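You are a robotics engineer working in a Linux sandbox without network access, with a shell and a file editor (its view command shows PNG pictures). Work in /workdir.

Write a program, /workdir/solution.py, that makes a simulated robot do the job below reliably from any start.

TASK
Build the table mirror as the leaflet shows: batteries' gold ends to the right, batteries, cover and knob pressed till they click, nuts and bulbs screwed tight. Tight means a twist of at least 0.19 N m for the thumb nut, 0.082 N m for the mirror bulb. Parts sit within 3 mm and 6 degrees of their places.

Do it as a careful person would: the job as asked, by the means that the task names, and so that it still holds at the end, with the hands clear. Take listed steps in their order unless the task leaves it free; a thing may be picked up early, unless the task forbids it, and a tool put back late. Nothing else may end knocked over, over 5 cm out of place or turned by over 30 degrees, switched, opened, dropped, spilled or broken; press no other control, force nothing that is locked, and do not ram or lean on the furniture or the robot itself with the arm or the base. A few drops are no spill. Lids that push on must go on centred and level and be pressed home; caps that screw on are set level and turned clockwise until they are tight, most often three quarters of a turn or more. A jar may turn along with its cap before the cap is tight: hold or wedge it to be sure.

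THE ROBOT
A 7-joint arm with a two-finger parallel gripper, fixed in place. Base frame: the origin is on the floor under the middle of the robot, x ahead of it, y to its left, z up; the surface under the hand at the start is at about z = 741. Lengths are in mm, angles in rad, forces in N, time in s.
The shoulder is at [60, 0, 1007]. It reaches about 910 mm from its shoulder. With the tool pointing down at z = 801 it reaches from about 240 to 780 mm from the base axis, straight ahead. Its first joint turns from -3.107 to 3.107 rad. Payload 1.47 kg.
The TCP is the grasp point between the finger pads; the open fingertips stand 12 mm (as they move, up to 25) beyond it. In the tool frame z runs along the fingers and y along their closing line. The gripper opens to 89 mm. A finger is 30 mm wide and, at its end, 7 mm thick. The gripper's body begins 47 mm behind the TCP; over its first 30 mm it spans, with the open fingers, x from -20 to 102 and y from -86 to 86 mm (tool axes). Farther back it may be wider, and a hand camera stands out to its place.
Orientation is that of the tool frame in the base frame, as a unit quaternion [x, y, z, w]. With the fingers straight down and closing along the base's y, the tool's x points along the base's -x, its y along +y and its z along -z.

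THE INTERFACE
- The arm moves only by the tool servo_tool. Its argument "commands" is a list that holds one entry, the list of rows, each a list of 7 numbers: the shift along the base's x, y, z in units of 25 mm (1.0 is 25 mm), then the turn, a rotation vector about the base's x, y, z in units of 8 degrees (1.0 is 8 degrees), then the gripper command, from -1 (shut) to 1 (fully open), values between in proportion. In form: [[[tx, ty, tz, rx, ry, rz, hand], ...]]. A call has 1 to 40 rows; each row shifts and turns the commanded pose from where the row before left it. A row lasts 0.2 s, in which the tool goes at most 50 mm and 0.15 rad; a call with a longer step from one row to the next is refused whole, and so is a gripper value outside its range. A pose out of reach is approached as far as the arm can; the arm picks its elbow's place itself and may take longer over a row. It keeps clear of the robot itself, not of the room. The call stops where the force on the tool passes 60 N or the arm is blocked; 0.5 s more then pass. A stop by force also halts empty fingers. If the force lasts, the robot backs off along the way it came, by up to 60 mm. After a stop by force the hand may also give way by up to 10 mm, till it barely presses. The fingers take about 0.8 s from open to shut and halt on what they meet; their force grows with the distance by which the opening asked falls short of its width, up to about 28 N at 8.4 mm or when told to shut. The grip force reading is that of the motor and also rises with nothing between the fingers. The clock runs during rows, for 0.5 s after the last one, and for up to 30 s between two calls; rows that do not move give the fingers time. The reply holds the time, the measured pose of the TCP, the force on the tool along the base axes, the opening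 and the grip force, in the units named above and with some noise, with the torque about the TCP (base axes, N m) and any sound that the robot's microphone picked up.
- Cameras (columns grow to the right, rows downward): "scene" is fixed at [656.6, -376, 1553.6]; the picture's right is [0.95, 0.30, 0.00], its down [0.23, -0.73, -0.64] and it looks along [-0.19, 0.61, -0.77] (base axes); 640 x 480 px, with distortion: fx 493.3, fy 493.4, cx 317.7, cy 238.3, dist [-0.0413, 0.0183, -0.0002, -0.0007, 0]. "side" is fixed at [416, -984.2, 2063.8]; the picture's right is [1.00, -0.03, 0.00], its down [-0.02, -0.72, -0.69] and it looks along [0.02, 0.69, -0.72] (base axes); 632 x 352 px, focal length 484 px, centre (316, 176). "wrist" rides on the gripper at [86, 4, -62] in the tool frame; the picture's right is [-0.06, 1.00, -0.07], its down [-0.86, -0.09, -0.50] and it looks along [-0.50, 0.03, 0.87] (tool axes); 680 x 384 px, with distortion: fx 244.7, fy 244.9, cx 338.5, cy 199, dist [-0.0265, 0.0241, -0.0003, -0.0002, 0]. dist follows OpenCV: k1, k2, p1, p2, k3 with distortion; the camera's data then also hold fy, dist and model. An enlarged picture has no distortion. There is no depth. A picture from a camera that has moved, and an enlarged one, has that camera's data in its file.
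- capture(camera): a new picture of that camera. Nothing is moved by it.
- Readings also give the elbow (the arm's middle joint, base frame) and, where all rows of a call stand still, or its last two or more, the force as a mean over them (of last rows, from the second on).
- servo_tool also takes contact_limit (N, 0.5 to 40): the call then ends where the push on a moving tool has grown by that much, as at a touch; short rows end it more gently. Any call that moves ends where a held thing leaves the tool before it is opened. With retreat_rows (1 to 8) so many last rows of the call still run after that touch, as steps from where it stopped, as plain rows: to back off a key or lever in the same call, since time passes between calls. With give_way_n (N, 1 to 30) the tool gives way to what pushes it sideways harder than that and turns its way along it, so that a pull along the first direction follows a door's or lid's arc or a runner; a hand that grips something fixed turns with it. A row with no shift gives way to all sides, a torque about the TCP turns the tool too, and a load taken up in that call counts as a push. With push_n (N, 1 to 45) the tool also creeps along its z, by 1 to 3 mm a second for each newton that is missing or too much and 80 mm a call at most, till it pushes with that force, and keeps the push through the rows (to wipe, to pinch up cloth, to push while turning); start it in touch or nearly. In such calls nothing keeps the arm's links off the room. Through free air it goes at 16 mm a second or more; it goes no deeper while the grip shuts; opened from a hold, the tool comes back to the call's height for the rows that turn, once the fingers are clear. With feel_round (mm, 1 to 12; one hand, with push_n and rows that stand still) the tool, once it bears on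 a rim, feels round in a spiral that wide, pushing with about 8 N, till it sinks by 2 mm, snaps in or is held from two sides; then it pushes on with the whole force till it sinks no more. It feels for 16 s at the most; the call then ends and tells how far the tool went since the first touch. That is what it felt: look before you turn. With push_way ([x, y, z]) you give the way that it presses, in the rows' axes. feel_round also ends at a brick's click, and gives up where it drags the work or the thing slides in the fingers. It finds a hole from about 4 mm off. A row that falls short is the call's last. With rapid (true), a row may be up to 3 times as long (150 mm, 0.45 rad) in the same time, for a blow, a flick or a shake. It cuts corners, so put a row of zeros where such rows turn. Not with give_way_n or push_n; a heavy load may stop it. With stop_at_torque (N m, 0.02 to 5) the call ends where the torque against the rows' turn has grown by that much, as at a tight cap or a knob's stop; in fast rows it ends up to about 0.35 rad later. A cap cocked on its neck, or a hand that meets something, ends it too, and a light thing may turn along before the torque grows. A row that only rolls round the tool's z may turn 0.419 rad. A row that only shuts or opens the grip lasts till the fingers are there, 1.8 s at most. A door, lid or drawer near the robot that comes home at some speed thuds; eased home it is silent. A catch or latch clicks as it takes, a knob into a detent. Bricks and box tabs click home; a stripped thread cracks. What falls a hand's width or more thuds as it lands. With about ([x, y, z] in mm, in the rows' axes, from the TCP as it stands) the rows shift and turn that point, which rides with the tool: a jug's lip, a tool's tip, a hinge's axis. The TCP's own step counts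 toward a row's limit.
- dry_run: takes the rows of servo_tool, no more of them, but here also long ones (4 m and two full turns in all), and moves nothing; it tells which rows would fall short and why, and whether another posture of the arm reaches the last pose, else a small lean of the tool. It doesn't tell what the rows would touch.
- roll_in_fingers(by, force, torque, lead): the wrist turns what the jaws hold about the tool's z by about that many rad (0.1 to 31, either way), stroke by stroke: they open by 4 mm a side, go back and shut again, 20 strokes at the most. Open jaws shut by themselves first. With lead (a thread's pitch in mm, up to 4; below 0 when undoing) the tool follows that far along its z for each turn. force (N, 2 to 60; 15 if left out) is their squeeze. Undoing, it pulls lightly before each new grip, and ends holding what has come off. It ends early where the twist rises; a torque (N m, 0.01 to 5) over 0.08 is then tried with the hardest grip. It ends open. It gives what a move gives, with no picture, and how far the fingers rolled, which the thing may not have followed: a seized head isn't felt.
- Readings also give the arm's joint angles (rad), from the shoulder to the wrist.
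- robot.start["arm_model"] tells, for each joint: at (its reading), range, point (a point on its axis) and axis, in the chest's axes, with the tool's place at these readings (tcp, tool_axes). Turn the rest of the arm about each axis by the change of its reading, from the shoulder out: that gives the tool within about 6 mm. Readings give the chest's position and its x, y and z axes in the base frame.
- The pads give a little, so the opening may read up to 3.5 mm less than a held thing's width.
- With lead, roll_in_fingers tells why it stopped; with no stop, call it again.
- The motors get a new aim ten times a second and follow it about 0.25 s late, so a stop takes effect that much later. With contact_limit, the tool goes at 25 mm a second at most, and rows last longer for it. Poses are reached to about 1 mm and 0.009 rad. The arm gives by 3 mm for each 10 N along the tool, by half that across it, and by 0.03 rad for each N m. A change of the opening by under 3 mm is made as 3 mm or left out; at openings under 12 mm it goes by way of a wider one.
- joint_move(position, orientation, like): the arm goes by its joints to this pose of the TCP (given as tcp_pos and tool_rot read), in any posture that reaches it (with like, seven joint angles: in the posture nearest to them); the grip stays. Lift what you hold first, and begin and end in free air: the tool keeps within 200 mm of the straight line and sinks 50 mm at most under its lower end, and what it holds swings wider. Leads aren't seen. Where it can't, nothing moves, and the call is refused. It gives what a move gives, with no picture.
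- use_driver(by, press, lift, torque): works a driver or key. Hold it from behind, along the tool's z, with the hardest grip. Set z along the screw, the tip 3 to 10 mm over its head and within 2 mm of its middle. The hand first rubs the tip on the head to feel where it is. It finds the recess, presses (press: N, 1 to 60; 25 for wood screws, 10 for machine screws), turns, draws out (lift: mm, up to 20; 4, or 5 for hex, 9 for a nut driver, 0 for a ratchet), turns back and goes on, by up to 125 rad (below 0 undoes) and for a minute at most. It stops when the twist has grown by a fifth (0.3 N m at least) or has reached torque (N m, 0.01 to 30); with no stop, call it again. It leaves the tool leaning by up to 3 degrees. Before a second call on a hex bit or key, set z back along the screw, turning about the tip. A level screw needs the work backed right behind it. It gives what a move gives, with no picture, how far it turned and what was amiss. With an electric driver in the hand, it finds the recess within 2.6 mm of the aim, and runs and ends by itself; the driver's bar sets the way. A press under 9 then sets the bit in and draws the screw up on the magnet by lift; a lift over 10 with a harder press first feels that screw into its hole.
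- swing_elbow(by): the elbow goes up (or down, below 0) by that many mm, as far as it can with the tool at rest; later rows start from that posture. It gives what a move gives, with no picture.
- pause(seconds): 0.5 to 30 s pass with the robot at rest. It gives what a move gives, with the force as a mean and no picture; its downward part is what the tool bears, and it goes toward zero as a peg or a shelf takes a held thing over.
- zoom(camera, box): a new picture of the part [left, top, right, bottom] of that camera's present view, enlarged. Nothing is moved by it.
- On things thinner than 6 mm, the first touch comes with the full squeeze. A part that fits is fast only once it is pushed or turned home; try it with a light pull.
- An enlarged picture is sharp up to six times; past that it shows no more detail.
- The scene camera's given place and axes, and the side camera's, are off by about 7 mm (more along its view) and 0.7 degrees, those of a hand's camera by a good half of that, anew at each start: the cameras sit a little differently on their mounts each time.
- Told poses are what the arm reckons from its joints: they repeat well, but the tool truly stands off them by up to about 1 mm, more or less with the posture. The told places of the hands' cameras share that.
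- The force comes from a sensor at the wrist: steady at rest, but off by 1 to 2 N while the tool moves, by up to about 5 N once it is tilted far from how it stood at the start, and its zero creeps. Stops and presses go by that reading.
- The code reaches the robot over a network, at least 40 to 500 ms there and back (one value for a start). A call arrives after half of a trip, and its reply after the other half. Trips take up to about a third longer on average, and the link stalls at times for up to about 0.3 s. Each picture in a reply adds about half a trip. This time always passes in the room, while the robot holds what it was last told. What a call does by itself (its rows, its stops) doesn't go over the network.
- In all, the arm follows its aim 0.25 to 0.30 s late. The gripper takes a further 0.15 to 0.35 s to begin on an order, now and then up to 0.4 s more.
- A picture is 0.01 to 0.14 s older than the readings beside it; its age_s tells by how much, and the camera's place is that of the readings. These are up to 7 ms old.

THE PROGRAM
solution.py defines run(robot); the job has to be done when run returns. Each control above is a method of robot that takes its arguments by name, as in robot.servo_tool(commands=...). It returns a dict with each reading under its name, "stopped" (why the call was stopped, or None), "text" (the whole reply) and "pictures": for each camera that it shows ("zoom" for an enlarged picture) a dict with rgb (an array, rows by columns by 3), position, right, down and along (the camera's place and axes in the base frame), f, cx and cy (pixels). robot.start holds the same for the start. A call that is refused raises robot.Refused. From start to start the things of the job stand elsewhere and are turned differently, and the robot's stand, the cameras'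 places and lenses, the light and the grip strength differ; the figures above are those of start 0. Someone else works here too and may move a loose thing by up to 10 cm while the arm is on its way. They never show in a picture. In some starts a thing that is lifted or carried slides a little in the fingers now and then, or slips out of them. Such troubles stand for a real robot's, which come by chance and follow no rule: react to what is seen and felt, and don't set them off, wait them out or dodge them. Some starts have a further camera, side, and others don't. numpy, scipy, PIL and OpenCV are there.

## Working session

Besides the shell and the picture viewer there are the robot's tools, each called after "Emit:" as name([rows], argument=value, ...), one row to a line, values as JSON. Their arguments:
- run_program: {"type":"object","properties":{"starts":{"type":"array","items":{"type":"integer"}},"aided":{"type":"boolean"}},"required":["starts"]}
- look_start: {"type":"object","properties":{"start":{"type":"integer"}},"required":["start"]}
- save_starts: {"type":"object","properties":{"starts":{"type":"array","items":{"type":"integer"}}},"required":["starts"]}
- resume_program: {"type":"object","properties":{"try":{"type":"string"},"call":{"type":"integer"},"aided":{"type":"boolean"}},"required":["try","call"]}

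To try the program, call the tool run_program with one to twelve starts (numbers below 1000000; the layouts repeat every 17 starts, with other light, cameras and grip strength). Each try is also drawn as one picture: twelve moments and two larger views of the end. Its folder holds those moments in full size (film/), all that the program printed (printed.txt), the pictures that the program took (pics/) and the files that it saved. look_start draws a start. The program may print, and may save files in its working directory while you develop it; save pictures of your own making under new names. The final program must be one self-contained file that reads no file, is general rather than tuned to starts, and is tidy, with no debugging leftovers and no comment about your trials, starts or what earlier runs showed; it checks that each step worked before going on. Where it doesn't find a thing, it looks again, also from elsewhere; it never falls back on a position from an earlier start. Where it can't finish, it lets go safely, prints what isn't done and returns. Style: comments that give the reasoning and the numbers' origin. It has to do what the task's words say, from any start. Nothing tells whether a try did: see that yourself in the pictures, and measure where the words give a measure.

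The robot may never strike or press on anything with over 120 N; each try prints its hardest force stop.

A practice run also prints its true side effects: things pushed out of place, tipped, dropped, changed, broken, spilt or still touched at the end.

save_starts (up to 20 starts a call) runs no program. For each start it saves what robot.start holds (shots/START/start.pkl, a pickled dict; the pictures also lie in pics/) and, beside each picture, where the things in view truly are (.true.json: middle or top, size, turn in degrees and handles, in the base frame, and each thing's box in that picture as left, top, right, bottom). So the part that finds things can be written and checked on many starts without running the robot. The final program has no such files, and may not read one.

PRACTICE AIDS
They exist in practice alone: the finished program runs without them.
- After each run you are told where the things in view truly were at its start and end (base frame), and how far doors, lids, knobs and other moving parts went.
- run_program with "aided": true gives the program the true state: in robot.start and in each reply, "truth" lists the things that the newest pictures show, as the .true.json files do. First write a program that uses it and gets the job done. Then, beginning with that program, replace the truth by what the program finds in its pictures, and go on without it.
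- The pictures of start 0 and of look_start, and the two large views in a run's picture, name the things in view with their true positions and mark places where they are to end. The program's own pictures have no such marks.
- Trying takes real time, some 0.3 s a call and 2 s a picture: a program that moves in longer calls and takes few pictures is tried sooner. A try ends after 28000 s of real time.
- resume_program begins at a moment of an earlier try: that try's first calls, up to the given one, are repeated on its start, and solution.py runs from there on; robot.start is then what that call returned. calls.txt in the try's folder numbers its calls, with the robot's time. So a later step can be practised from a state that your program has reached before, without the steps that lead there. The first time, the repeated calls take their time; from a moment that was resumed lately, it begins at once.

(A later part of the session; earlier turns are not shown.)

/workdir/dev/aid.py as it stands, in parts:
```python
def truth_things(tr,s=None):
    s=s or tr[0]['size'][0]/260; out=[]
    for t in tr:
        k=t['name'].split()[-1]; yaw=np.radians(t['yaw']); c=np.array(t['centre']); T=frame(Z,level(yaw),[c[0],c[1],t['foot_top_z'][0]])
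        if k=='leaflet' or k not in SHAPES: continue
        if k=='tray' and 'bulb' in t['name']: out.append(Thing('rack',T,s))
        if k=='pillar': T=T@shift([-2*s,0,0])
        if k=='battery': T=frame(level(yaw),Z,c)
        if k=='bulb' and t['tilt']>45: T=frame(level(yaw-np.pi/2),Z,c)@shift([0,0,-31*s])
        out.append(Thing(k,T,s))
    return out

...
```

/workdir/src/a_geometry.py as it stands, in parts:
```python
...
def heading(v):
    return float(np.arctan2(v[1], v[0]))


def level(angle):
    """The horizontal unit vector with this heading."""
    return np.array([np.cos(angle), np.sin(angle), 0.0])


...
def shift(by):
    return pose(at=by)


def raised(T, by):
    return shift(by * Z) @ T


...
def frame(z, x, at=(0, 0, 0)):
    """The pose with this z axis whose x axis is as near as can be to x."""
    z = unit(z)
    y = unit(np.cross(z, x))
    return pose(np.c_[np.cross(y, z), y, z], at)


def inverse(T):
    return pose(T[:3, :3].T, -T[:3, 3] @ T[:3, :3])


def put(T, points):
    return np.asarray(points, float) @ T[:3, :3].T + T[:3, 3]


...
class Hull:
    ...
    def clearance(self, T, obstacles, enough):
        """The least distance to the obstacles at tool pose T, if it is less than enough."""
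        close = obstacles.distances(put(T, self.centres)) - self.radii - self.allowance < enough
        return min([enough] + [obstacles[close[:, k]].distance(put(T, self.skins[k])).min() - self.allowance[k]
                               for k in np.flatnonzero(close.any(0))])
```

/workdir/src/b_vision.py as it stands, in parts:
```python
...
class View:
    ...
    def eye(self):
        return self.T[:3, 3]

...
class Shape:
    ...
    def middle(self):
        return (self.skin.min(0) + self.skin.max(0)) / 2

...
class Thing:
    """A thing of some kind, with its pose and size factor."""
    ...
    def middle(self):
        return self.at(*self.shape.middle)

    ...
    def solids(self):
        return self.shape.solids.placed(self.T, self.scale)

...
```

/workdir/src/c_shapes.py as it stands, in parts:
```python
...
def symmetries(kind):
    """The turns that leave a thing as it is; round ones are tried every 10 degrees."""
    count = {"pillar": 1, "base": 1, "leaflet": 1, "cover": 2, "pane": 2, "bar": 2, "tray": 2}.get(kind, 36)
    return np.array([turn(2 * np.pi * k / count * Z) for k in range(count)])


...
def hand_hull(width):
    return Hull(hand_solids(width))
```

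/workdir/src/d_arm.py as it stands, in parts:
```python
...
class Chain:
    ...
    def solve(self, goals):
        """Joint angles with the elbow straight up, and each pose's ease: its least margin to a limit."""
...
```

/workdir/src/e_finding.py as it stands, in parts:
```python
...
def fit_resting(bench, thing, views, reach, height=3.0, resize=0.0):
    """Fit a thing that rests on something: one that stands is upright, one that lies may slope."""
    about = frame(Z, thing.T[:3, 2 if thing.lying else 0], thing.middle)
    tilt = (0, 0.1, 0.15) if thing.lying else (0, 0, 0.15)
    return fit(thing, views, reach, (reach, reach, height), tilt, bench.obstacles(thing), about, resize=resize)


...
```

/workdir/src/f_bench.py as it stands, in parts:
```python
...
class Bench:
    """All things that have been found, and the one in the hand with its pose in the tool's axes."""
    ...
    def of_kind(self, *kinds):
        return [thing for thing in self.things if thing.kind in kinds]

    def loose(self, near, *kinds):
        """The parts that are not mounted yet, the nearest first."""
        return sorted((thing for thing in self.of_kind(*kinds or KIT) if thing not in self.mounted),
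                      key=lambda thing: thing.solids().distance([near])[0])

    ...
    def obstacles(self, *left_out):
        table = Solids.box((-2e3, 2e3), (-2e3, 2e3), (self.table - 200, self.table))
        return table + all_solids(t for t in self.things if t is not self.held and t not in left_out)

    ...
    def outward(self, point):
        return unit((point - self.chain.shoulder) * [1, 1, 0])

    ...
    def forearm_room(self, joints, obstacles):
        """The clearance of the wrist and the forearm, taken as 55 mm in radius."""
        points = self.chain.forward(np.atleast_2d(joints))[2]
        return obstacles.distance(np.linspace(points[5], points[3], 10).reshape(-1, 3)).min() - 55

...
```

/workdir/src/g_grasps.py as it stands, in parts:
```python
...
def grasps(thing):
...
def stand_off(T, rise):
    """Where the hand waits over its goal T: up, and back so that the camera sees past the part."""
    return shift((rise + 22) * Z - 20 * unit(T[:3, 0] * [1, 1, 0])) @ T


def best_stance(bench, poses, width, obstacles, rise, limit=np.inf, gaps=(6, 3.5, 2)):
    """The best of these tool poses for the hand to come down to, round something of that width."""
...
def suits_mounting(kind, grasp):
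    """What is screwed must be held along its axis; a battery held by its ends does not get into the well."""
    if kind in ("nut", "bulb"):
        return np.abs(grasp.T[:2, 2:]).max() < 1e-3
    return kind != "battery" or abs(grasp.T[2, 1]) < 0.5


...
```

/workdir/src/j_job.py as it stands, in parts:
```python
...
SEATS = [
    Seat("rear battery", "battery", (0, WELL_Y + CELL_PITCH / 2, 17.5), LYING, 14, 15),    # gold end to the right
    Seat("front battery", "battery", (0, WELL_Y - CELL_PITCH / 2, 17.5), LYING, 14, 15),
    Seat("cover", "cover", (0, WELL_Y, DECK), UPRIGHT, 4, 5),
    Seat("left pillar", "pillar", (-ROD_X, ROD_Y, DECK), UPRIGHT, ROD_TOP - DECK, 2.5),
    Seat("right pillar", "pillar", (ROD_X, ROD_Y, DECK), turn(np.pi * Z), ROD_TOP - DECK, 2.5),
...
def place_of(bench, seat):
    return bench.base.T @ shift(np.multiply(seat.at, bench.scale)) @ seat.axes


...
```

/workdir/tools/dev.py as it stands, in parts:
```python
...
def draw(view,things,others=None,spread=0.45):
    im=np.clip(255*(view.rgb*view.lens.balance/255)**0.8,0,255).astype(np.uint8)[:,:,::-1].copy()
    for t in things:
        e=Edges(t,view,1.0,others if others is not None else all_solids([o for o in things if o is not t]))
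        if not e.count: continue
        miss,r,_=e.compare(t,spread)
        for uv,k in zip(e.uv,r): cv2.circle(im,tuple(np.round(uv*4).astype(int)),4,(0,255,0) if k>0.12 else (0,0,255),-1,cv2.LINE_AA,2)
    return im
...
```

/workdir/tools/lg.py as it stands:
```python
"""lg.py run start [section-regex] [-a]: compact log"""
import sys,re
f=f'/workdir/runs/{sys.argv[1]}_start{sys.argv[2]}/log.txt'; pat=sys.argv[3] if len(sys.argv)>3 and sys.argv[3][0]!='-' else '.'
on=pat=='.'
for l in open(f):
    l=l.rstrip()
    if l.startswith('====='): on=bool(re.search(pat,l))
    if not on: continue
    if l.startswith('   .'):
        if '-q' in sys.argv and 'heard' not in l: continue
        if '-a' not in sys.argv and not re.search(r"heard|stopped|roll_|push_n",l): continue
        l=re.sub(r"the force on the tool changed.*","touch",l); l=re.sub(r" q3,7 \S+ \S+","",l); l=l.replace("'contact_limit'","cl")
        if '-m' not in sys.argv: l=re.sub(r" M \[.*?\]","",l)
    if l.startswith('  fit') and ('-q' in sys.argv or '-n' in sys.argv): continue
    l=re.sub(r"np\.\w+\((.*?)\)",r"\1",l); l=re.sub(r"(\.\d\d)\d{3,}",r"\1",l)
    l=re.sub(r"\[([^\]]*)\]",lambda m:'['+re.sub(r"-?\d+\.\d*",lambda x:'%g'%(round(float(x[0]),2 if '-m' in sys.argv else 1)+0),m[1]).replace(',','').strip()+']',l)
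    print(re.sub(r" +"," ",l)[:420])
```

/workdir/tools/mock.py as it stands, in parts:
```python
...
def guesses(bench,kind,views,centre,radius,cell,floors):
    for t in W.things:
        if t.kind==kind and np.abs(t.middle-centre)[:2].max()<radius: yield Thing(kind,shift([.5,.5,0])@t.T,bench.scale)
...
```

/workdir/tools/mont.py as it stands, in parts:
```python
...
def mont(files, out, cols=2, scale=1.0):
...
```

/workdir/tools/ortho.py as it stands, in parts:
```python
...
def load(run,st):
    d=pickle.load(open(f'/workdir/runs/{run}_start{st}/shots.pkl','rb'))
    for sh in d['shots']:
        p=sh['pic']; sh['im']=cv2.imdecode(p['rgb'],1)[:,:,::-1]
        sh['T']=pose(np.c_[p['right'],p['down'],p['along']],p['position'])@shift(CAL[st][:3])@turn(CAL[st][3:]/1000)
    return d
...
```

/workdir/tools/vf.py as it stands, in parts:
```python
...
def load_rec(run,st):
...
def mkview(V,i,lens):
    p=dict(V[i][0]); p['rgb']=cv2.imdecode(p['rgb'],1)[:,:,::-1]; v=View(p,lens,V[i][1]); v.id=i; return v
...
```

```bash
cd /workdir && python3 tools/lg.py 013 3 "left nut" -a | sed -n '/> lower/,$p' | grep -v 'servo 3' | sed "s/{'by.*1.25}//" | cut -c1-150 | head -20; echo; python3 tools/lg.py 013 14 "rear battery t 115" -n | grep -v '> look_in\|> track\|> plan' | cut -c1-170;  python3 tools/lg.py 013 14 "rear battery t 115" -n -a | sed -n '/> press/,$p' | awk 'NR%2==0' | cut -c1-120
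```

```text
 > lower left nut t 547.2
 . 549.3 servo 6 [499.3 4.9 987.4] err [-0.3 -0.1 0.4] F [-0.5 -0.2 -1.7] w 26.8 27.8
 . 551.6 servo 11 {cl: 6} [499.3 5 971.6] err [0 0 0] F [-0.6 0.1 -0.7] w 26.8 27.4 stopped in row 8: touch
 < lower [-100 43.6 185.8] cpu 0.0
 > screw left nut nut t 551.6
 . 571.5 roll_  [499.6 4.4 970.2] err [-0.1 -0.6 -1.4] F [-0.6 0.1 -0.8] w 41.2 0.0 fingers rolled: 6.283 | strokes: 3
 fit 361 nut v139+1 r 4 share 0.97 at [499.1 5.1 940.6] moved [-0.1 0.5 -0.8] turn [0 0 0]
 . 601.3 roll_  [498.9 4.8 968.4] err [-0.7 0.4 -1.8] F [-0.4 0 -1] w 41.2 0.1 fingers rolled: 6.283 | strokes: 4
 fit 362 nut v140+1 r 4 share 0.97 at [499 5.4 939] moved [-0.2 0.2 -1.6] turn [0 0 0]
 . 631.9 roll_  [499.1 4.7 967.7] err [0.2 -0.1 -0.7] F [-0.3 0.1 -1.1] w 41.2 0.1 fingers rolled: 6.283 | strokes: 4
 fit 363 nut v141+1 r 4 share 0.95 at [499 5.1 937.7] moved [0.1 -0.2 -1.3] turn [0 0 0]
 . 667.1 roll_  [498.4 5.1 966.3] err [-0.7 0.4 -1.4] F [-0.2 -0.2 -1.1] w 41.2 0.1 fingers rolled: 6.283 | strokes: 4
 fit 364 nut v142+1 r 4 share 0.94 at [499.2 5.4 936.2] moved [0.1 0.3 -1.4] turn [0 0 0]
 . 723.7 roll_  [499.1 2.8 967.4] err [0 0 0] F [0.3 -0.4 -0.8] w 0.0 22.1 fingers rolled: 5.76 | strokes: 5 | stopped: the grip shut on nothing
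 fit 365 nut v143+1 r 4 share 0.85 at [499.2 5.3 936.2] moved [0.1 -0.1 0] turn [0 0 0]
 . 724.6 servo 1 [499.1 2.8 967.4] err [0 0 0] F [0.1 -0.3 -1.3] w 0.0 22.0
 . 735.7 servo 1 [499.1 3 968.1] err [0 0.2 0.7] F [0.1 -0.1 -0.5] w 7.5 0.0
 . 736.7 servo 2 [498.5 2.8 977.3] err [-0.6 0 -0.1] F [-0.4 0 -1.6] w 8.0 0.1
 > check_seat left nut nut t 736.7
 . 737.5 servo 1 [499 2.5 1002.3] err [-0.1 -0.3 -0.1] F [-0.4 -0.3 -1.1] w 8.0 0.1

===== mount rear battery t 115.8
 > search_all_over battery t 115.8
 > inspect battery t 115.8
 < plan_move None cpu 1.1
 > lay_out battery t 131.6
 < plan_move ('cost 0.65 g0.55 w47 open 59 part 53 tilt 2 0', array([-2 0 0])) cpu 0.6
 > take battery t 131.6
 > set_down t 152.6
 < look_in_hand (array([0 -0.6 20.8]), array([0.8 57.3 0.1])) cpu 0.2
 . 166.5 servo 15 {cl: 3} [453.8 294.8 771.2] err [0 0 0] F [-0.6 -0.6 0.6] w 47.2 27.6 stopped in row 15: touch
 > inspect battery t 170.0
 < plan_move ('cost 1.29 g0.50 w14 open 26 part 20 tilt 8 41', array([-2.5 0 -0.4])) cpu 0.8
 > take battery t 175.1
 < look_in_hand (array([-0.7 -0.1 21.8]), array([56.5 0 -9.4])) cpu 0.1
 < track_base (True, array([444.5 453.1 742.1]), -18.99) cpu 0.1
 < look_in_hand (array([-0.7 -0.1 21.9]), array([56.5 0.1 -9.5])) cpu 0.1
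 < track_base (True, array([445.1 453.5 742.1]), -19.00) cpu 0.1
 > lower rear battery t 197.8
 < lower [-0.2 -11.5 31] cpu 0.0
 > press rear battery battery t 207.3
 . 215.7 servo 24 {cl: 3} [442.1 442.8 796.9] err [0 0 0] F [0.1 0 1.5] w 0.0 20.6 stopped in row 9: touch
SETBACK in press : the rear battery did not click
 > recover t 240.9
 . 208.7 servo 1 [440.5 427.8 818.9] err [-0.3 -0.1 0.1] F [0.4 -0.2 0.2] w 0.0 19.5
 . 213.1 servo 4 [441.5 442.2 801.8] err [0.2 -0.2 -0.4] F [-0.1 -0.3 0.5] w 0.0 20.0
 . 217.2 servo 3 [441.8 442.7 796.7] err [0.5 0.3 1.8] F [0 -0.4 3.4] w 0.0 21.8
 . 220.1 servo 3 [441.9 443.3 796.2] err [0.6 0.9 5.3] F [-0.5 -1.4 8.1] w 0.0 22.0
 . 223.0 servo 3 [441.9 443.4 796] err [0.6 1 9.1] F [-4.6 -4.9 15.6] w 0.0 22.3
 . 225.9 servo 3 [441.9 443.7 795.9] err [0.6 1.3 13] F [-7.4 -7.8 22.3] w 0.0 22.3
 . 228.8 servo 3 [441.9 444.1 796] err [0.6 1.7 17.1] F [-9.3 -9.1 28.4] w 0.0 22.0
 . 231.8 servo 3 [441.9 444.5 795.9] err [0.6 2.1 21] F [-12.2 -12.1 35.2] w 0.0 21.5
 . 234.7 servo 3 [441.8 444.9 795.7] err [0.5 2.5 24.8] F [-15.2 -15.2 42] w 0.0 21.7
 . 237.6 servo 3 [441.8 445 795.6] err [0.5 2.6 28.7] F [-16.6 -15.7 46.5] w 0.0 21.9
 . 240.9 servo 5 [440.9 442.1 805.1] err [-0.4 -0.3 0.2] F [0.3 -0.3 0.3] w 0.0 20.7
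 > recover t 240.9
 . 244.4 servo 5 [441.2 442.3 845.3] err [-0.1 -0.1 0.4] F [0.3 -0.3 0.3] w 0.0 19.5
```

```bash
cd /workdir && python3 tools/lg.py 013 14 "rear battery t 244" | grep -v '> look_in\|> track\|> plan' | cut -c1-150 | head -8; for s in 3 9 10; do python3 tools/lg.py 013 $s "battery|cover" -n -q | grep -E "=====|< plan|heard" | sed 's/array//; s/cpu.*//; s/servo.*F/F/' | cut -c1-100; done
```

```text
===== mount rear battery t 244.4
 > search_all_over battery t 244.4
 > inspect battery t 244.4
 fit 332 battery v66+2 r 6 share 0.89 at [440.4 443.5 765.5] moved [-1 1.1 6.4] turn [-0.3 -0.8 3.6]
 fit 333 battery v66+2 r 6 share 0.45 at [442.9 442.7 765.6] moved [1.6 0.3 6.5] turn [-0.3 -0.8 3.5]
 fit 334 pane v67+2 r 3 share 0.60 at [231.3 643.5 806.1] moved [0.1 0.3 0] turn [0 0 -0.1]
 fit 335 bulb v67+2 r 3 share 0.00 at [613.4 282.5 781.3] moved [0 0 0] turn [0 0 0]
 fit 336 nut v67+2 r 3 share 0.00 at [564.9 233.4 755.6] moved [0 0 0] turn [0 0 0]
===== mount rear battery t 107.8
 < plan_move None 
 < plan_move ('cost 0.55 g0.30 w50 open 62 part 56 tilt 2 0', ([-5 0 0])) 
 < plan_move ('cost 1.35 g0.50 w14 open 18 part 18 tilt 2 0', ([4 0 -6])) 
 . 196.7 F [-0.1 0.1 4] w 0.0 22.2 heard: snap
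===== mount front battery t 199.2
 < plan_move None 
 < plan_move ('cost 1.18 g0.80 w50 open 57 part 56 tilt 10 0', ([0 0 0])) 
 < plan_move ('cost 1.04 g0.25 w14 open 26 part 18 tilt 2 0', ([-4 0 0])) 
 . 273.5 F [1.1 0 3.5] w 0.0 22.1 heard: snap
===== mount cover t 276.0
 < plan_move ('cost 0.18 g0.00 w12 open 24 part 18 tilt 0 0', ([0 0 4.6])) 
 . 326.4 F [-14.7 2 34.9] w 0.0 21.3 heard: snap
===== mount rear battery t 83.5
 < plan_move None 
 < plan_move ('cost 2.81 g1.30 w50 open 54 part 56 tilt 10 20', ([2 6 0])) 
 < plan_move None 
 < plan_move ('cost 1.83 g0.80 w50 open 62 part 56 tilt 10 10', ([0 0 0])) 
===== mount rear battery t 169.0
 < plan_move None 
 < plan_move ('cost 1.82 g0.80 w50 open 62 part 56 tilt 10 10', ([0 0 0])) 
===== mount rear battery t 241.0
 < plan_move None 
 < plan_move ('cost 1.82 g0.80 w50 open 62 part 56 tilt 10 10', ([0 0 0])) 
===== mount rear battery t 312.8
 < plan_move None 
 < plan_move ('cost 1.82 g0.80 w50 open 62 part 56 tilt 10 10', ([0 0 0])) 
===== mount rear battery t 384.7
 < plan_move ('cost 2.56 g0.75 w15 open 27 part 19 tilt 11 10', ([-1.4 0 6.3])) 
 . 466.9 F [-1.4 -1.2 2.3] w 0.0 21.7 heard: snap
===== mount front battery t 469.4
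 < plan_move None 
 < plan_move ('cost 1.12 g0.55 w50 open 62 part 56 tilt 1 10', ([-2 0 0])) 
 < plan_move ('cost 2.56 g0.75 w15 open 27 part 19 tilt 10 10', ([-1.4 0 6.3])) 
 . 557.0 F [-1.1 -0.8 4] w 0.0 19.8 heard: snap
===== mount cover t 559.5
 < plan_move ('cost 0.04 g0.00 w12 open 24 part 18 tilt 0 0', ([0 0 4.6])) 
 . 608.6 F [-8.5 0.8 16] w 0.0 22.3 heard: snap
===== mount rear battery t 89.5
 < plan_move None 
 < plan_move ('cost 0.95 g0.55 w47 open 59 part 53 tilt 1 0', ([-2 0 0])) 
 < plan_move ('cost 2.40 g0.50 w14 open 26 part 18 tilt 1 0', ([-2.5 0 0])) 
 . 174.4 F [-1.4 1.1 6.1] w 0.0 22.0 heard: snap
===== mount front battery t 176.9
 < plan_move None 
 < plan_move ('cost 0.93 g0.55 w47 open 59 part 53 tilt 1 0', ([-2 0 0])) 
 < plan_move ('cost 1.60 g0.50 w14 open 26 part 20 tilt 1 20', ([2.5 0 0])) 
 . 251.0 F [-0.7 0.1 4.2] w 0.0 22.4 heard: snap
===== mount cover t 253.5
 < plan_move ('cost 0.02 g0.00 w12 open 24 part 18 tilt 0 0', ([0 0 4.1])) 
 . 301.3 F [-17.7 3.7 38.1] w 0.0 22.5 heard: snap
```

```bash
cd /workdir && python3 tools/lg.py 013 9 "rear battery t 83" | grep -E "fit.*battery" | cut -c1-130; python3 tools/vf.py 013 14 2 0.75 f332 s9 $(python3 tools/lg.py 013 9 "rear battery t 83" | grep -E "fit.*battery.* r 6 " | awk 'NR==1||NR==5{printf "f%s ",$2}')
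```

```text
 fit 223 battery v45+2 r 6 share 0.83 at [419.5 -266.6 756.1] moved [0.1 0.2 0.2] turn [0.4 -1.9 -1]
 fit 224 battery v45+2 r 6 share 0.49 at [419.2 -266.5 755.4] moved [-0.2 0.3 -0.5] turn [0.1 -0.5 0.2]
 fit 226 battery v46+2 r 3 share 0.77 at [373.2 -264.3 760.3] moved [-0.1 -0.2 0.2] turn [1.8 -0.1 -1.1]
 fit 228 battery v49+1 r 2.5 share 0.94 at [419.6 -267.3 756] moved [0.2 -0.8 -0.2] turn [0 -0.2 1.9]
 fit 229 battery v45+3 r 1.5 share 0.90 at [419.5 -267.2 756.1] moved [-0.2 0.2 0.1] turn [-0.4 1.8 -0.8]
 fit 230 battery v50+1 r 2.65 share 0.85 at [306 -100.8 783.1] moved [0.1 0.2 0.5] turn [0.3 -0.1 0.7]
 fit 231 battery v50+1 r 2.65 share 0.32 at [306.6 -101.1 781.7] moved [0.7 -0.1 2] turn [0.2 -0.1 0.4]
 fit 232 battery v50+1 r 2.65 share 0.27 at [305.9 -100.8 776.6] moved [0 0.2 0] turn [0.1 0 0.1]
 fit 233 battery v50+1 r 2.65 share 0.20 at [306.6 -101.2 775.8] moved [0.7 -0.2 2.1] turn [0.1 0 0.2]
 fit 234 battery v50+1 r 2.65 share 0.19 at [306.1 -101 770.9] moved [0.2 0.1 0.2] turn [0 -0.1 0.2]
 fit 235 battery v50+1 r 2.65 share 0.15 at [306.4 -101.2 769.4] moved [0.6 -0.2 1.7] turn [0 0 0]
 fit 236 battery v50+1 r 2.65 share 0.06 at [306.2 -101.2 766] moved [0.4 -0.2 1.3] turn [0 0 0.1]
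 fit 237 battery v50+1 r 2.65 share 0.02 at [306 -101.1 762.3] moved [0.2 -0.1 0.7] turn [0 0.1 0]
 fit 238 battery v51+2 r 6 share 0.95 at [322 -111 749.7] moved [-1 0.3 -1.1] turn [-0.9 0.5 -1.5]
 fit 239 battery v51+2 r 6 share 0.56 at [321.7 -110.8 750.9] moved [-1.2 0.4 0.1] turn [0 -0.1 -1.4]
 fit 240 battery v52+2 r 3 share 0.00 at [373.2 -264.3 760.3] moved [0 0 0] turn [0 0 0]
 fit 243 battery v55+1 r 2.5 share 0.94 at [320.3 -110.1 749.9] moved [-1.7 0.9 0.2] turn [-1.6 1 2.1]
 fit 244 battery v51+3 r 1.5 share 0.77 at [321.2 -110.4 750] moved [0.9 -0.3 0.1] turn [1 -0.6 -1]
 fit 245 battery v56+2 r 6 share 0.22 at [322.6 -112.8 746.4] moved [-0.4 -1.5 -4.4] turn [-1.3 2.4 10.1]
 fit 246 battery v56+2 r 6 share 0.29 at [323.5 -111.4 750.9] moved [0.5 -0.1 0.1] turn [1.9 -3 11.1]
```

View /workdir/tmp/a.png

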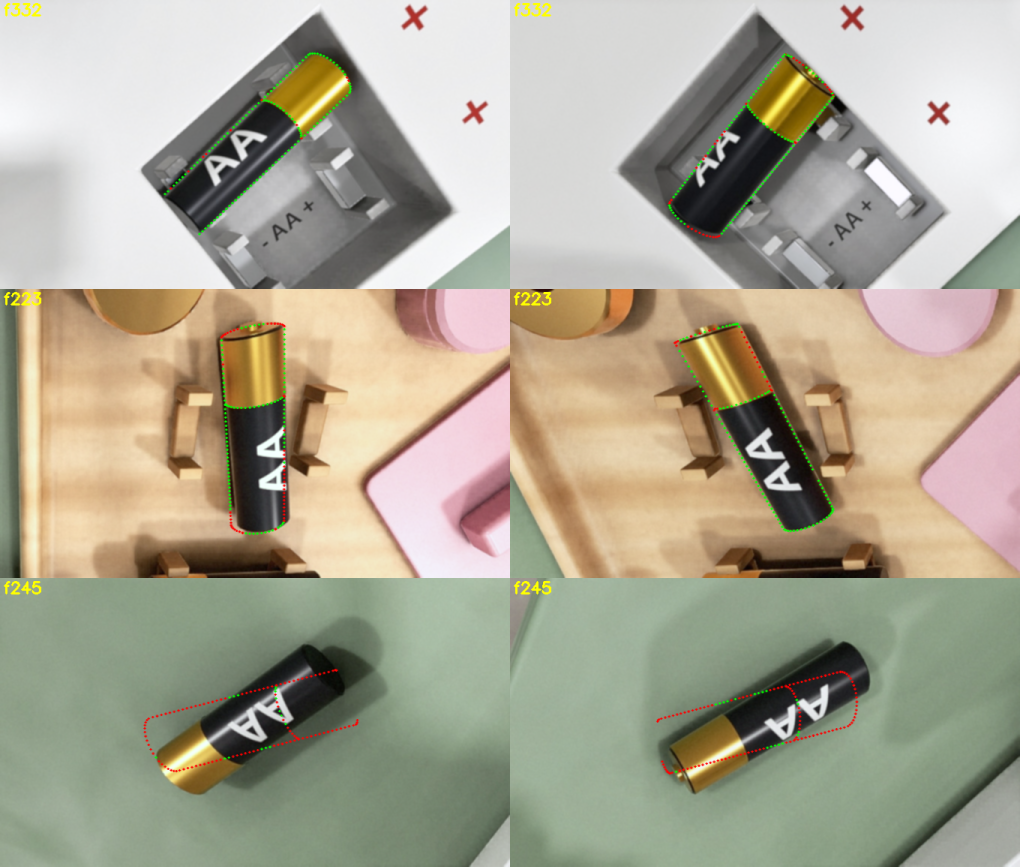

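```bash
cd /workdir
cat > tools/state.py <<'E'
"""bench_at(run,start,t): a Bench restored from a state snapshot"""
exec(open('/workdir/tools/vf.py').read())
def bench_at(run,st,t):
    V,F,O=load_rec(run,st); S=[o for o in O if o[0]=='state' and o[1]<=t+0.5][-1][2]
    start=pickle.load(open(f'/workdir/shots/{st%17}/start.pkl','rb'))
    class R:
        def capture(s,camera): return start
    r=R(); r.start=start; B=Bench(r)
    for k,T,s,m in S['things']:
        B.things.append(Thing(k,T,s))
        if m: B.mounted.append(B.things[-1])
    B.base=B.of_kind('base')[0]; B.table=S['table']; B.lens.seat,B.lens.told_seat,B.lens.balance=S['seat'],S['told'],S['balance']; B.arm.aim=S['aim']
    return B,V,F,O
E
cat > tmp/t21.py <<'E'
exec(open('/workdir/tools/state.py').read())
B,V,F,O=bench_at('013',9,385)
print(B.scale)
b=B.loose(B.base.middle,'battery')[0]; goal=raised(place_of(B,SEATS[0]),11.5*B.scale); ob=B.obstacles(b); S=symmetries('battery')
for g in grasps(b):
    if suits_mounting('battery',g) and abs(g.T[2,2])<0.01 and abs(g.T[2,3])<1:
        a=best_stance(B,b.T@S@g.T,g.width,ob,22); c=best_stance(B,goal@S@g.T,g.width,ob,14,np.inf,(3,2))
        P=goal@S@g.T; T=P[np.argmin(P[:,2,2])]; Q=b.T@S@g.T; U=Q[np.argmin(Q[:,2,2])]
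        print(g.cost,round(a.cost,2),round(c.cost,2),B.chain.solve(U),hand_hull(19).clearance(T,ob,5))
E
python3 tmp/t21.py; python3 tools/lg.py 013 9 "left bulb" -n | grep -E "< plan|set_d|touch|< look" | cut -c1-130 | head;  python3 tools/vf.py 013 10 2 0.75 f409 f521 f519 f376
```

```text
1.036252542362842
0.0 inf inf (array([[-0.71,  0.17,  0.  ,  2.44,  0.06,  0.55, -2.27]]), array([0.33])) 0.40612512423015446
0.0 inf inf (array([[-0.71,  0.17,  0.  ,  2.44,  0.06,  0.55,  0.87]]), array([0.33])) 0.40612512423015446
0.25 inf 0.63 (array([[-0.71,  0.17,  0.  ,  2.44,  0.06,  0.55, -2.27]]), array([0.33])) 1.092227239963358
0.25 inf 0.69 (array([[-0.71,  0.17,  0.  ,  2.44,  0.06,  0.55,  0.87]]), array([0.33])) 1.092227239963358
0.5 inf 0.63 (array([[-0.71,  0.17,  0.  ,  2.44,  0.06,  0.56, -2.27]]), array([0.34])) 1.092227239963358
0.5 inf 0.69 (array([[-0.71,  0.17,  0.  ,  2.44,  0.06,  0.56,  0.87]]), array([0.34])) 1.092227239963358
 < plan_move None cpu 0.0
 < plan_move ('cost 0.29 g0.00 w29 open 41 part 35 tilt 10 10', array([-2.1 0 29.6])) cpu 0.2
 > set_down t 1209.0
 < look_in_hand (array([-4.4 0.1 23.9]), array([6.5 0 -56.9])) cpu 1.0
 . 1221.0 servo 15 {cl: 3} [436.5 -394.6 804.2] err [0 0 0] F [-0.4 -0.9 -0.5] w 28.5 28.3 stopped in row 15: touch
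 < plan_move ('cost 0.00 g0.00 w29 open 41 part 35 tilt 0 0', array([0 0 29.4])) cpu 0.0
 < look_in_hand (array([-1.3 -0.2 22.6]), array([-2.1 0 -57.3])) cpu 1.0
 < look_in_hand (array([-1.4 -0.2 22.8]), array([-2.1 0 -57.3])) cpu 0.1
 . 1254.2 servo 9 {cl: 6} [538.6 11.3 989.5] err [0 0 0] F [-2.9 -2.1 -0.1] w 27.5 27.8 stopped in row 7: touch
```

View /workdir/tmp/a.png

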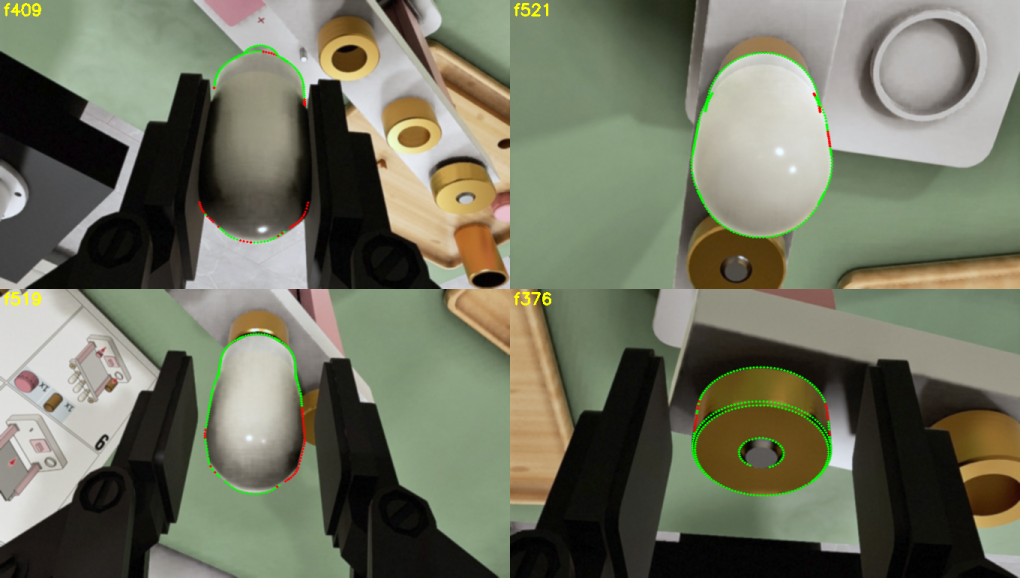

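```bash
cd /workdir && cat > tmp/t21.py <<'E'
exec(open('/workdir/tools/state.py').read())
B,V,F,O=bench_at('013',9,385)
b=Thing('battery',F[238]['T'],B.scale); B.things.append(b); goal=raised(place_of(B,SEATS[0]),11.5*B.scale); ob=B.obstacles(b); S=symmetries('battery')
print(b.T,B.table)
for g in grasps(b):
    if suits_mounting('battery',g) and abs(g.T[2,2])<0.01 and abs(g.T[2,3])<1:
        a=best_stance(B,b.T@S@g.T,g.width,ob,22); c=best_stance(B,goal@S@g.T,g.width,ob,14,np.inf,(3,2))
        Q=b.T@S@g.T; U=Q[np.argmin(Q[:,2,2])]
        print(g.cost,round(a.cost,2),round(c.cost,2),B.chain.solve([U,stand_off(U,22)]),hand_hull(19).clearance(U,ob,5))
B,V,F,O=bench_at('013',9,1187)
for b in B.loose(B.base.middle,'bulb'): print(b.T[:3,2],b.middle)
E
python3 tmp/t21.py
```

```text
[[   0.3    -0.8    -0.52  322.01]
 [  -0.16    0.5    -0.85 -110.98]
 [   0.94    0.34    0.02  749.69]
 [   0.      0.      0.      1.  ]] 743.9010873395541
0.0 inf inf (array([[-0.4 , -0.15,  0.  ,  2.9 , -0.05,  0.39,  1.77],
       [-0.32, -0.32,  0.  ,  2.87, -0.03,  0.59,  1.82]]), array([-0.05, -0.02])) -0.25150008605090246
0.0 inf inf (array([[-0.4 , -0.15,  0.  ,  2.9 , -0.05,  0.39, -1.37],
       [-0.46, -0.34,  0.  ,  2.89, -0.03,  0.6 , -1.46]]), array([-0.05, -0.04])) -0.25150008605090246
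0.25 inf 0.63 (array([[-0.4 , -0.15,  0.  ,  2.9 , -0.05,  0.39,  1.77],
       [-0.32, -0.32,  0.  ,  2.87, -0.03,  0.6 ,  1.82]]), array([-0.05, -0.02])) 1.2482628437143086
0.25 inf 0.69 (array([[-0.4 , -0.15,  0.  ,  2.9 , -0.05,  0.39, -1.37],
       [-0.46, -0.35,  0.  ,  2.89, -0.03,  0.6 , -1.46]]), array([-0.05, -0.04])) 1.2482628437143086
0.5 inf 0.63 (array([[-0.4 , -0.16,  0.  ,  2.9 , -0.05,  0.4 ,  1.77],
       [-0.32, -0.33,  0.  ,  2.87, -0.03,  0.61,  1.82]]), array([-0.05, -0.02])) 2.7480257734796334
0.5 inf 0.69 (array([[-0.39, -0.16,  0.  ,  2.9 , -0.05,  0.4 , -1.38],
       [-0.46, -0.35,  0.  ,  2.89, -0.03,  0.61, -1.46]]), array([-0.05, -0.04])) 2.7480257734796334
[0. 0. 1.] [ 528.54 -271.84  785.41]
[0. 0. 1.] [ 524.53 -349.07  785.49]
[0. 0. 1.] [ 520.9  -426.61  785.35]
```

```bash
cd /workdir && cat > tmp/t21.py <<'E'
exec(open('/workdir/tools/state.py').read())
B,V,F,O=bench_at('013',9,1187)
print(B.arm.robot.start['arm_model']['range'])
for r in (180,200,240): print(B.chain.solve(frame(-Z,X,[60+r,0,770])))
b=B.loose(place_of(B,SEATS[9])[:3,3],'bulb')[0]; ob=B.obstacles(b); S=symmetries('bulb'); g=[g for g in grasps(b) if suits_mounting('bulb',g)][0]
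print(b.middle,best_stance(B,b.T@S@g.T,g.width,ob,22),best_stance(B,place_of(B,SEATS[9])@S@g.T,g.width,ob,12,np.inf,(3,2)))
E
python3 tmp/t21.py;python3 tools/lg.py 013 9 "left bulb" | head -8 | cut -c1-140
```

```text
[[-3.05433, 3.05433], [-2.02458, 2.05949], [-3.05433, 3.05433], [-0.05236, 3.15905], [-3.05433, 3.05433], [-1.65806, 3.10669], [-3.05433, 3.05433]]
(array([[-0.  , -0.66,  0.  ,  3.26, -0.  ,  0.54, -0.  ]]), array([-0.41]))
(array([[-0.  , -0.52,  0.  ,  3.19, -0.  ,  0.47, -0.  ]]), array([-0.34]))
(array([[-0.  , -0.32,  0.  ,  3.06, -0.  ,  0.4 , -0.  ]]), array([-0.21]))
[ 528.54 -271.84  785.41] Stance(cost=inf, which=None, opening=None) Stance(cost=np.float64(0.002639910057098929), which=np.int64(14), opening=np.float64(35.015071186159574))
===== mount left bulb t 1186.3
 > search_all_over bulb t 1186.3
 > inspect bulb t 1186.3
 fit 671 bulb v228+2 r 6 share 0.97 at [528.4 -271.7 785.2] moved [-0.2 0.2 -0.2] turn [0 0 0]
 fit 672 bulb v228+2 r 6 share 0.97 at [528.4 -271.7 785.2] moved [-0.2 0.2 -0.2] turn [0 0 0]
 fit 673 bulb v229+2 r 3 share 0.91 at [524.8 -349.2 785.8] moved [0.3 -0.1 0.3] turn [0 0 0]
 fit 674 knob v229+2 r 3 share 0.05 at [454.1 -317 758] moved [1.4 -0.6 0.3] turn [0 0 0]
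 fit 675 bulb v229+2 r 3 share 0.84 at [521 -426.6 786] moved [0.1 0.1 0.6] turn [0 0 0]
```

```bash
cd /workdir && cat >> tmp/t21.py <<'E'
P=b.T@S@g.T; q,e=B.chain.solve(P); print(e.round(1), b.T@b.T.T if 0 else np.abs(b.T[:3,:3]@b.T[:3,:3].T-np.eye(3)).max())
print([round(hand_hull(29).clearance(T,ob,9)) for T in P[::3]],B.forearm_room(q[0],ob))
print([(t.kind,t.middle.round()) for t in B.things if t not in B.mounted])
E
python3 tmp/t21.py | tail -4
```

```text
[ 0.5  0.4  0.3  0.1 -0.1 -0.2 -0.   0.1  0.3  0.5  0.5  0.5  0.5  0.5  0.5  0.5  0.5  0.5  0.5  0.5  0.5  0.5  0.5  0.5  0.5  0.5  0.5  0.5  0.5  0.5  0.5  0.5  0.5
  0.5  0.5  0.5] 2.6645352591003757e-15
[-4, -4, -3, -4, -4, -3, -4, -4, -3, -4, -4, -3] 67.76157230986922
[('base', array([483., -34., 844.])), ('tray', array([ 449., -344.,  751.])), ('tray', array([407., 266., 753.])), ('leaflet', array([688., -67., 882.])), ('cup', array([ 361., -432.,  779.])), ('bulb', array([ 521., -427.,  785.])), ('bulb', array([ 525., -349.,  785.])), ('bulb', array([ 529., -272.,  785.])), ('knob', array([ 453., -316.,  758.])), ('rack', array([ 451., -345.,  756.]))]
```

```bash
cd /workdir && cat >> tmp/t21.py <<'E'
print([(t.kind,round(hand_hull(29).clearance(P[0],t.solids(),9),1)) for t in B.things if t is not b], g.T, P[0], B.table)
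E
python3 tmp/t21.py | tail -8
```

```text
[('base', array([483., -34., 844.])), ('tray', array([ 449., -344.,  751.])), ('tray', array([407., 266., 753.])), ('leaflet', array([688., -67., 882.])), ('cup', array([ 361., -432.,  779.])), ('bulb', array([ 521., -427.,  785.])), ('bulb', array([ 525., -349.,  785.])), ('bulb', array([ 529., -272.,  785.])), ('knob', array([ 453., -316.,  758.])), ('rack', array([ 451., -345.,  756.]))]
[('base', np.float64(5.7)), ('tray', 9), ('tray', 9), ('leaflet', np.float64(-4.4)), ('cup', 9), ('bulb', 9), ('bulb', 9), ('cover', 9), ('knob', 9), ('battery', 9), ('nut', 9), ('nut', 9), ('pane', 9), ('pillar', np.float64(-3.2)), ('pillar', 9), ('bar', np.float64(7.0)), ('rack', 9), ('battery', 9)] [[-1.    0.    0.    0.  ]
 [ 0.    1.    0.    0.  ]
 [ 0.    0.   -1.   54.16]
 [ 0.    0.    0.    1.  ]] [[  -0.2     0.98    0.    528.54]
 [   0.98    0.2     0.   -271.84]
 [   0.      0.     -1.    807.29]
 [   0.      0.      0.      1.  ]] 743.9010873395541
```

```bash
cd /workdir && for s in 3 9 10 14; do python3 tools/lg.py 013 $s prepare | grep "fit.*leaflet" | sort -k8 -r | head -2 | cut -c1-130; done; python3 tools/vf.py 013 9 2 0.7 f$(python3 tools/lg.py 013 9 prepare | grep "fit.*leaflet" | sort -k8 -r | head -1 | awk '{print $2}')
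```

```text
 fit 41 leaflet v25+4 r 20.0 share 0.66 at [613.7 -343.6 879.6] moved [-0.9 -2.7 -0.6] turn [0 0 1.2]
 fit 42 leaflet v25+4 r 20.0 share 0.26 at [396.3 54.8 880.2] moved [-2.4 -4.3 0] turn [0 0 -1.9]
 fit 38 leaflet v25+4 r 20.0 share 0.87 at [687.5 -66.9 882.5] moved [-19.2 -1 0] turn [0 0 10.4]
 fit 32 leaflet v25+4 r 20.0 share 0.84 at [665.1 -185.7 882.5] moved [-1.6 0.2 0] turn [0 0 -1.8]
 fit 48 leaflet v29+4 r 20.0 share 0.36 at [491.1 -152.3 860.1] moved [-0.8 -1.7 -0.1] turn [0 0 1.2]
 fit 49 leaflet v29+4 r 20.0 share 0.33 at [521.9 1.1 860] moved [-2 -8.3 -0.2] turn [0 0 0.8]
 fit 47 leaflet v29+4 r 20.0 share 0.36 at [199.8 210.2 872.3] moved [-0.7 -1.4 0] turn [0 0 1]
 fit 55 leaflet v29+4 r 20.0 share 0.32 at [62.7 324.8 872.4] moved [6.2 1.2 0] turn [0 0 1.4]
```

View /workdir/tmp/a.png

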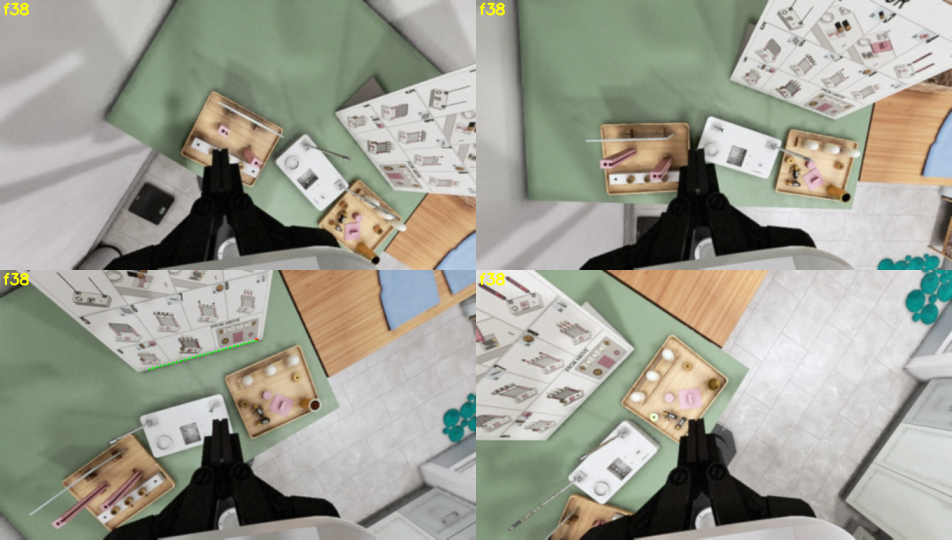

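```bash
cd /workdir && cat > tmp/t22.py <<'E'
exec(open('/workdir/tools/state.py').read())
import json
for st in range(17):
    tr={}
    for f in sorted(glob.glob(f'/workdir/shots/{st}/pics/*.true.json')):
        for t in json.load(open(f))['things']: tr[t['name']]=t
    b=tr['table mirror base']; L=tr.get('table mirror leaflet')
    if L:
        T=frame(Z,level(np.radians(L['yaw'])),L['centre'])
        print(st,round(b['size'][0]/260,2),L['size'],L['tilt'],np.array(L['foot_top_z'])-b['foot_top_z'][0],'r',round(np.hypot(L['centre'][0]-60,L['centre'][1])),'base in leaflet',put(inverse(T),b['centre'])[:2].round(),'robot',put(inverse(T),[0,0,0])[:2].round())
E
python3 tmp/t22.py
```

```text
0 0.95 [420.0, 193.0, 265.0] 0 [  0. 265.] r 803 base in leaflet [-182. -310.] robot [-189. -837.]
10 0.97 [420.0, 193.0, 265.0] 0 [  0. 265.] r 756 base in leaflet [ -57. -315.] robot [  28. -813.]
```

```bash
cd /workdir && cat > tmp/t22.py <<'E'
exec(open('/workdir/tools/state.py').read())
ims=[]
for st in (10,14):
    B,V,F,O=bench_at('013',st,120)
    L=[t for o in O if o[0]=='truth' for t in o[3] if 'leaflet' in t['name']][0]
    vs=[mkview(V,i,B.lens) for i in range(25,29)]
    t=Thing('leaflet',frame(Z,level(np.radians(L['yaw'])),[*L['centre'][:2],B.table])@shift([0,-96,0]),1.0); T0=t.T
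    print(fit_resting(B,t,vs,20,0.5,0.04),t.scale,(inverse(T0)@t.T)[:3,3])
    ims+=[draw(v,[t]) for v in vs[1:3]]
    for g in itertools.islice(guesses(B,'leaflet',vs,B.base.middle+80*B.outward(B.base.middle),520,8,(0,)),5): print((inverse(t.T)@g.T)[:2,3].round(),round(np.degrees(heading((inverse(t.T)@g.T)[:3,0]))))
mont(ims,'/workdir/tmp/a.png',2,0.7)
E
python3 tmp/t22.py
```

```text
0.94128147382467 1.003487974500407 [-0.48  2.75  1.37]
[-0. 65.] 177
[  11. -148.] -179
[-99. 102.] 164
[83. 45.] 168
[-172. -301.] 2
0.975536920761924 1.004378506757023 [1.17 1.8  1.53]
[-286. -598.] 34
[-113.  -73.] -161
[-8. 25.] 173
[ -63. -466.] 8
[-142. -488.] -1
```

View /workdir/tmp/a.png

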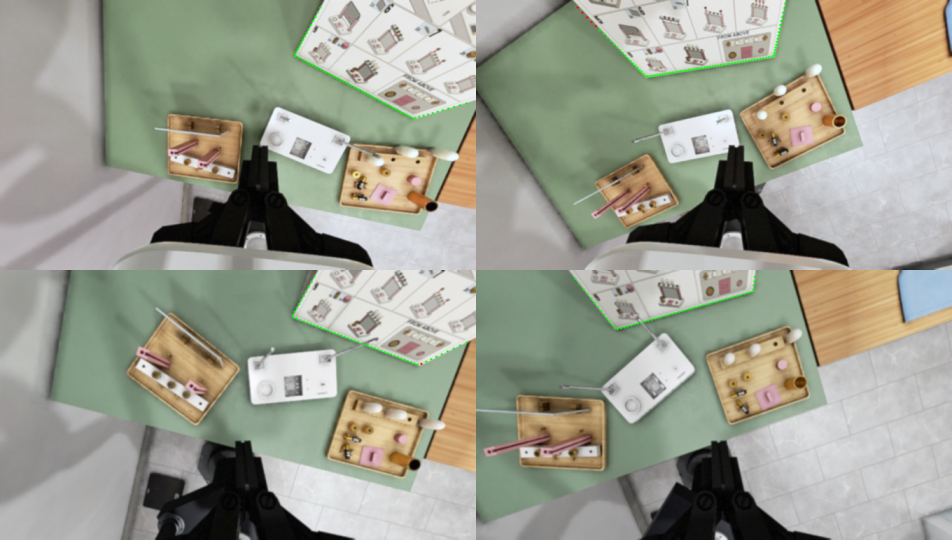

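```bash
cd /workdir && python3 tools/lg.py 013 14 "rear battery t (244|268|327)" -a | grep -E "< plan|fit.*battery.*r (2.5|1.5) |cl: 4" -B0 | cut -c1-150; python3 tools/lg.py 013 14 "rear battery t (244)" -a -n | grep -B2 "cl: 4" | cut -c1-150; for s in 3 9 10; do python3 tools/lg.py 013 $s "pillar|pane|bar" | grep -E "push_n|< lower|fit.* r 4 " | sed 's/servo.*went/went/; s/ at \[[^]]*\]//; s/cpu.*//' | cut -c1-110; done
```

```text
 < plan_move ('cost 3.35 g0.50 w14 open 18 part 20 tilt 40 20', array([2.5 0 0])) cpu 0.9
--
 fit 337 battery v70+1 r 2.5 share 0.89 at [440.2 442.4 765.5] moved [-0.1 -1.1 -0.1] turn [-0.4 -1.4 -1.1]
 fit 338 battery v66+3 r 1.5 share 0.89 at [440.2 443 766] moved [0 0.6 0.5] turn [0.4 1.4 1]
--
 . 264.5 servo 9 {cl: 4} [435.6 428.7 789.2] err [0 0 0] F [-0.3 -1 1.5] w 18.1 0.1 stopped in row 9: touch
--
 < plan_move ('cost 4.07 g0.75 w14 open 18 part 20 tilt 40 20', array([2.5 0 6])) cpu 0.8
--
 fit 399 battery v91+1 r 2.5 share 0.89 at [440.4 442.4 765.2] moved [-0.4 -0.8 -0.1] turn [-0.1 -0.3 -1.1]
 fit 400 battery v87+3 r 1.5 share 0.89 at [440.5 442.9 765.6] moved [0.1 0.5 0.4] turn [0.3 1 1]
--
 . 323.6 servo 9 {cl: 4} [441.9 427.4 789.5] err [0 0 0] F [0 -0.6 1.6] w 18.1 0.1 stopped in row 9: touch
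--
 < plan_move ('cost 3.78 g0.75 w14 open 18 part 20 tilt 40 20', array([2.5 0 6])) cpu 0.8
--
 fit 472 battery v112+1 r 2.5 share 0.88 at [440.1 442.1 765.5] moved [-0.6 -1.3 -0.1] turn [-0.1 -0.3 -1.1]
 fit 473 battery v108+3 r 1.5 share 0.75 at [440.3 442.3 766] moved [0.2 0.2 0.5] turn [0.4 1.2 1]
--
 . 383.7 servo 9 {cl: 4} [441.7 426.9 789.3] err [0 0 0] F [0 -0.2 1.5] w 18.1 0.0 stopped in row 9: touch
 . 259.4 joint [455.9 424.4 826.5] err [44.4 87.2 -11.7] F [0.1 -0.3 0.5] w 18.1 0.0
 . 261.7 servo 5 [436.4 428.8 818.4] err [0.2 -0.4 0.2] F [0.4 -0.4 0.6] w 18.1 0.1
 . 264.5 servo 9 {cl: 4} [435.6 428.7 789.2] err [0 0 0] F [-0.3 -1 1.5] w 18.1 0.1 stopped in row 9: touch
 < lower [-99.9 44.8 30.7] 
 fit 298 pillar v101+1 r 4 share 0.97 moved [0.8 -0.4 0.5] turn [-0.2 0 0.1]
 . 412.8 went since the first touch: [-1 0.9 -80.6]
 < lower [101.2 45.2 31.2] 
 fit 309 pillar v111+1 r 4 share 0.98 moved [0 -0.1 -1.6] turn [0 -0.1 0]
 < lower [-0.5 44.1 35.4] 
 fit 326 pane v120+1 r 4 share 0.90 moved [0.1 0 -0.1] turn [0.2 0.2 0.2]
 . 513.9 went since the first touch: [1.4 3.6 -0.5]
 < lower [-3.8 45.4 160.4] 
 fit 351 bar v130+1 r 4 share 0.62 moved [1.1 -0.3 1.5] turn [1.1 -0.3 1.8]
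 . 651.1 went since the first touch: [-1.3 1.7 -80.5]
 < lower [-100.1 43.8 31.2] 
 fit 587 pillar v170+1 r 4 share 0.98 moved [-0.2 0 -0.3] turn [-0.4 0.1 0.5]
 < lower [99.6 44.5 31.2] 
 fit 597 pillar v179+1 r 4 share 0.98 moved [0.4 0 -1.1] turn [-0.4 0.1 0.3]
 < lower [-0.3 44.9 33.9] 
 fit 614 pane v188+1 r 4 share 0.90 moved [0.1 -0.1 -0.1] turn [0.6 0.1 0.1]
 < lower [-0.1 44 161.2] 
 fit 631 bar v197+1 r 4 share 0.92 moved [0.7 0.3 0.1] turn [0.2 -0.2 0.1]
 . 342.0 went since the first touch: [-1.6 1.6 -80.4]
 < lower [-98.8 42.4 31.3] 
 fit 321 pillar v106+1 r 4 share 0.96 moved [-0.6 -0.5 -0.7] turn [0 -0.2 0.4]
 . 390.1 went since the first touch: [0 1 -80.4]
 < lower [99.6 43.6 31] 
 fit 332 pillar v116+1 r 4 share 0.98 moved [-0.3 0.3 -1] turn [-0.3 0 0.6]
 < lower [-0.4 43.9 33.1] 
 fit 349 pane v125+1 r 4 share 0.96 moved [0 0 0] turn [1 -0.2 0.1]
 . 481.1 went since the first touch: [0.1 1.6 -15.7] | stopped in row 3: it sank and bears again, or is held f
 < lower [-1.4 43.9 161.1] 
 fit 360 bar v135+1 r 4 share 0.95 moved [0.4 0.8 0.3] turn [0.1 0.3 0]
```

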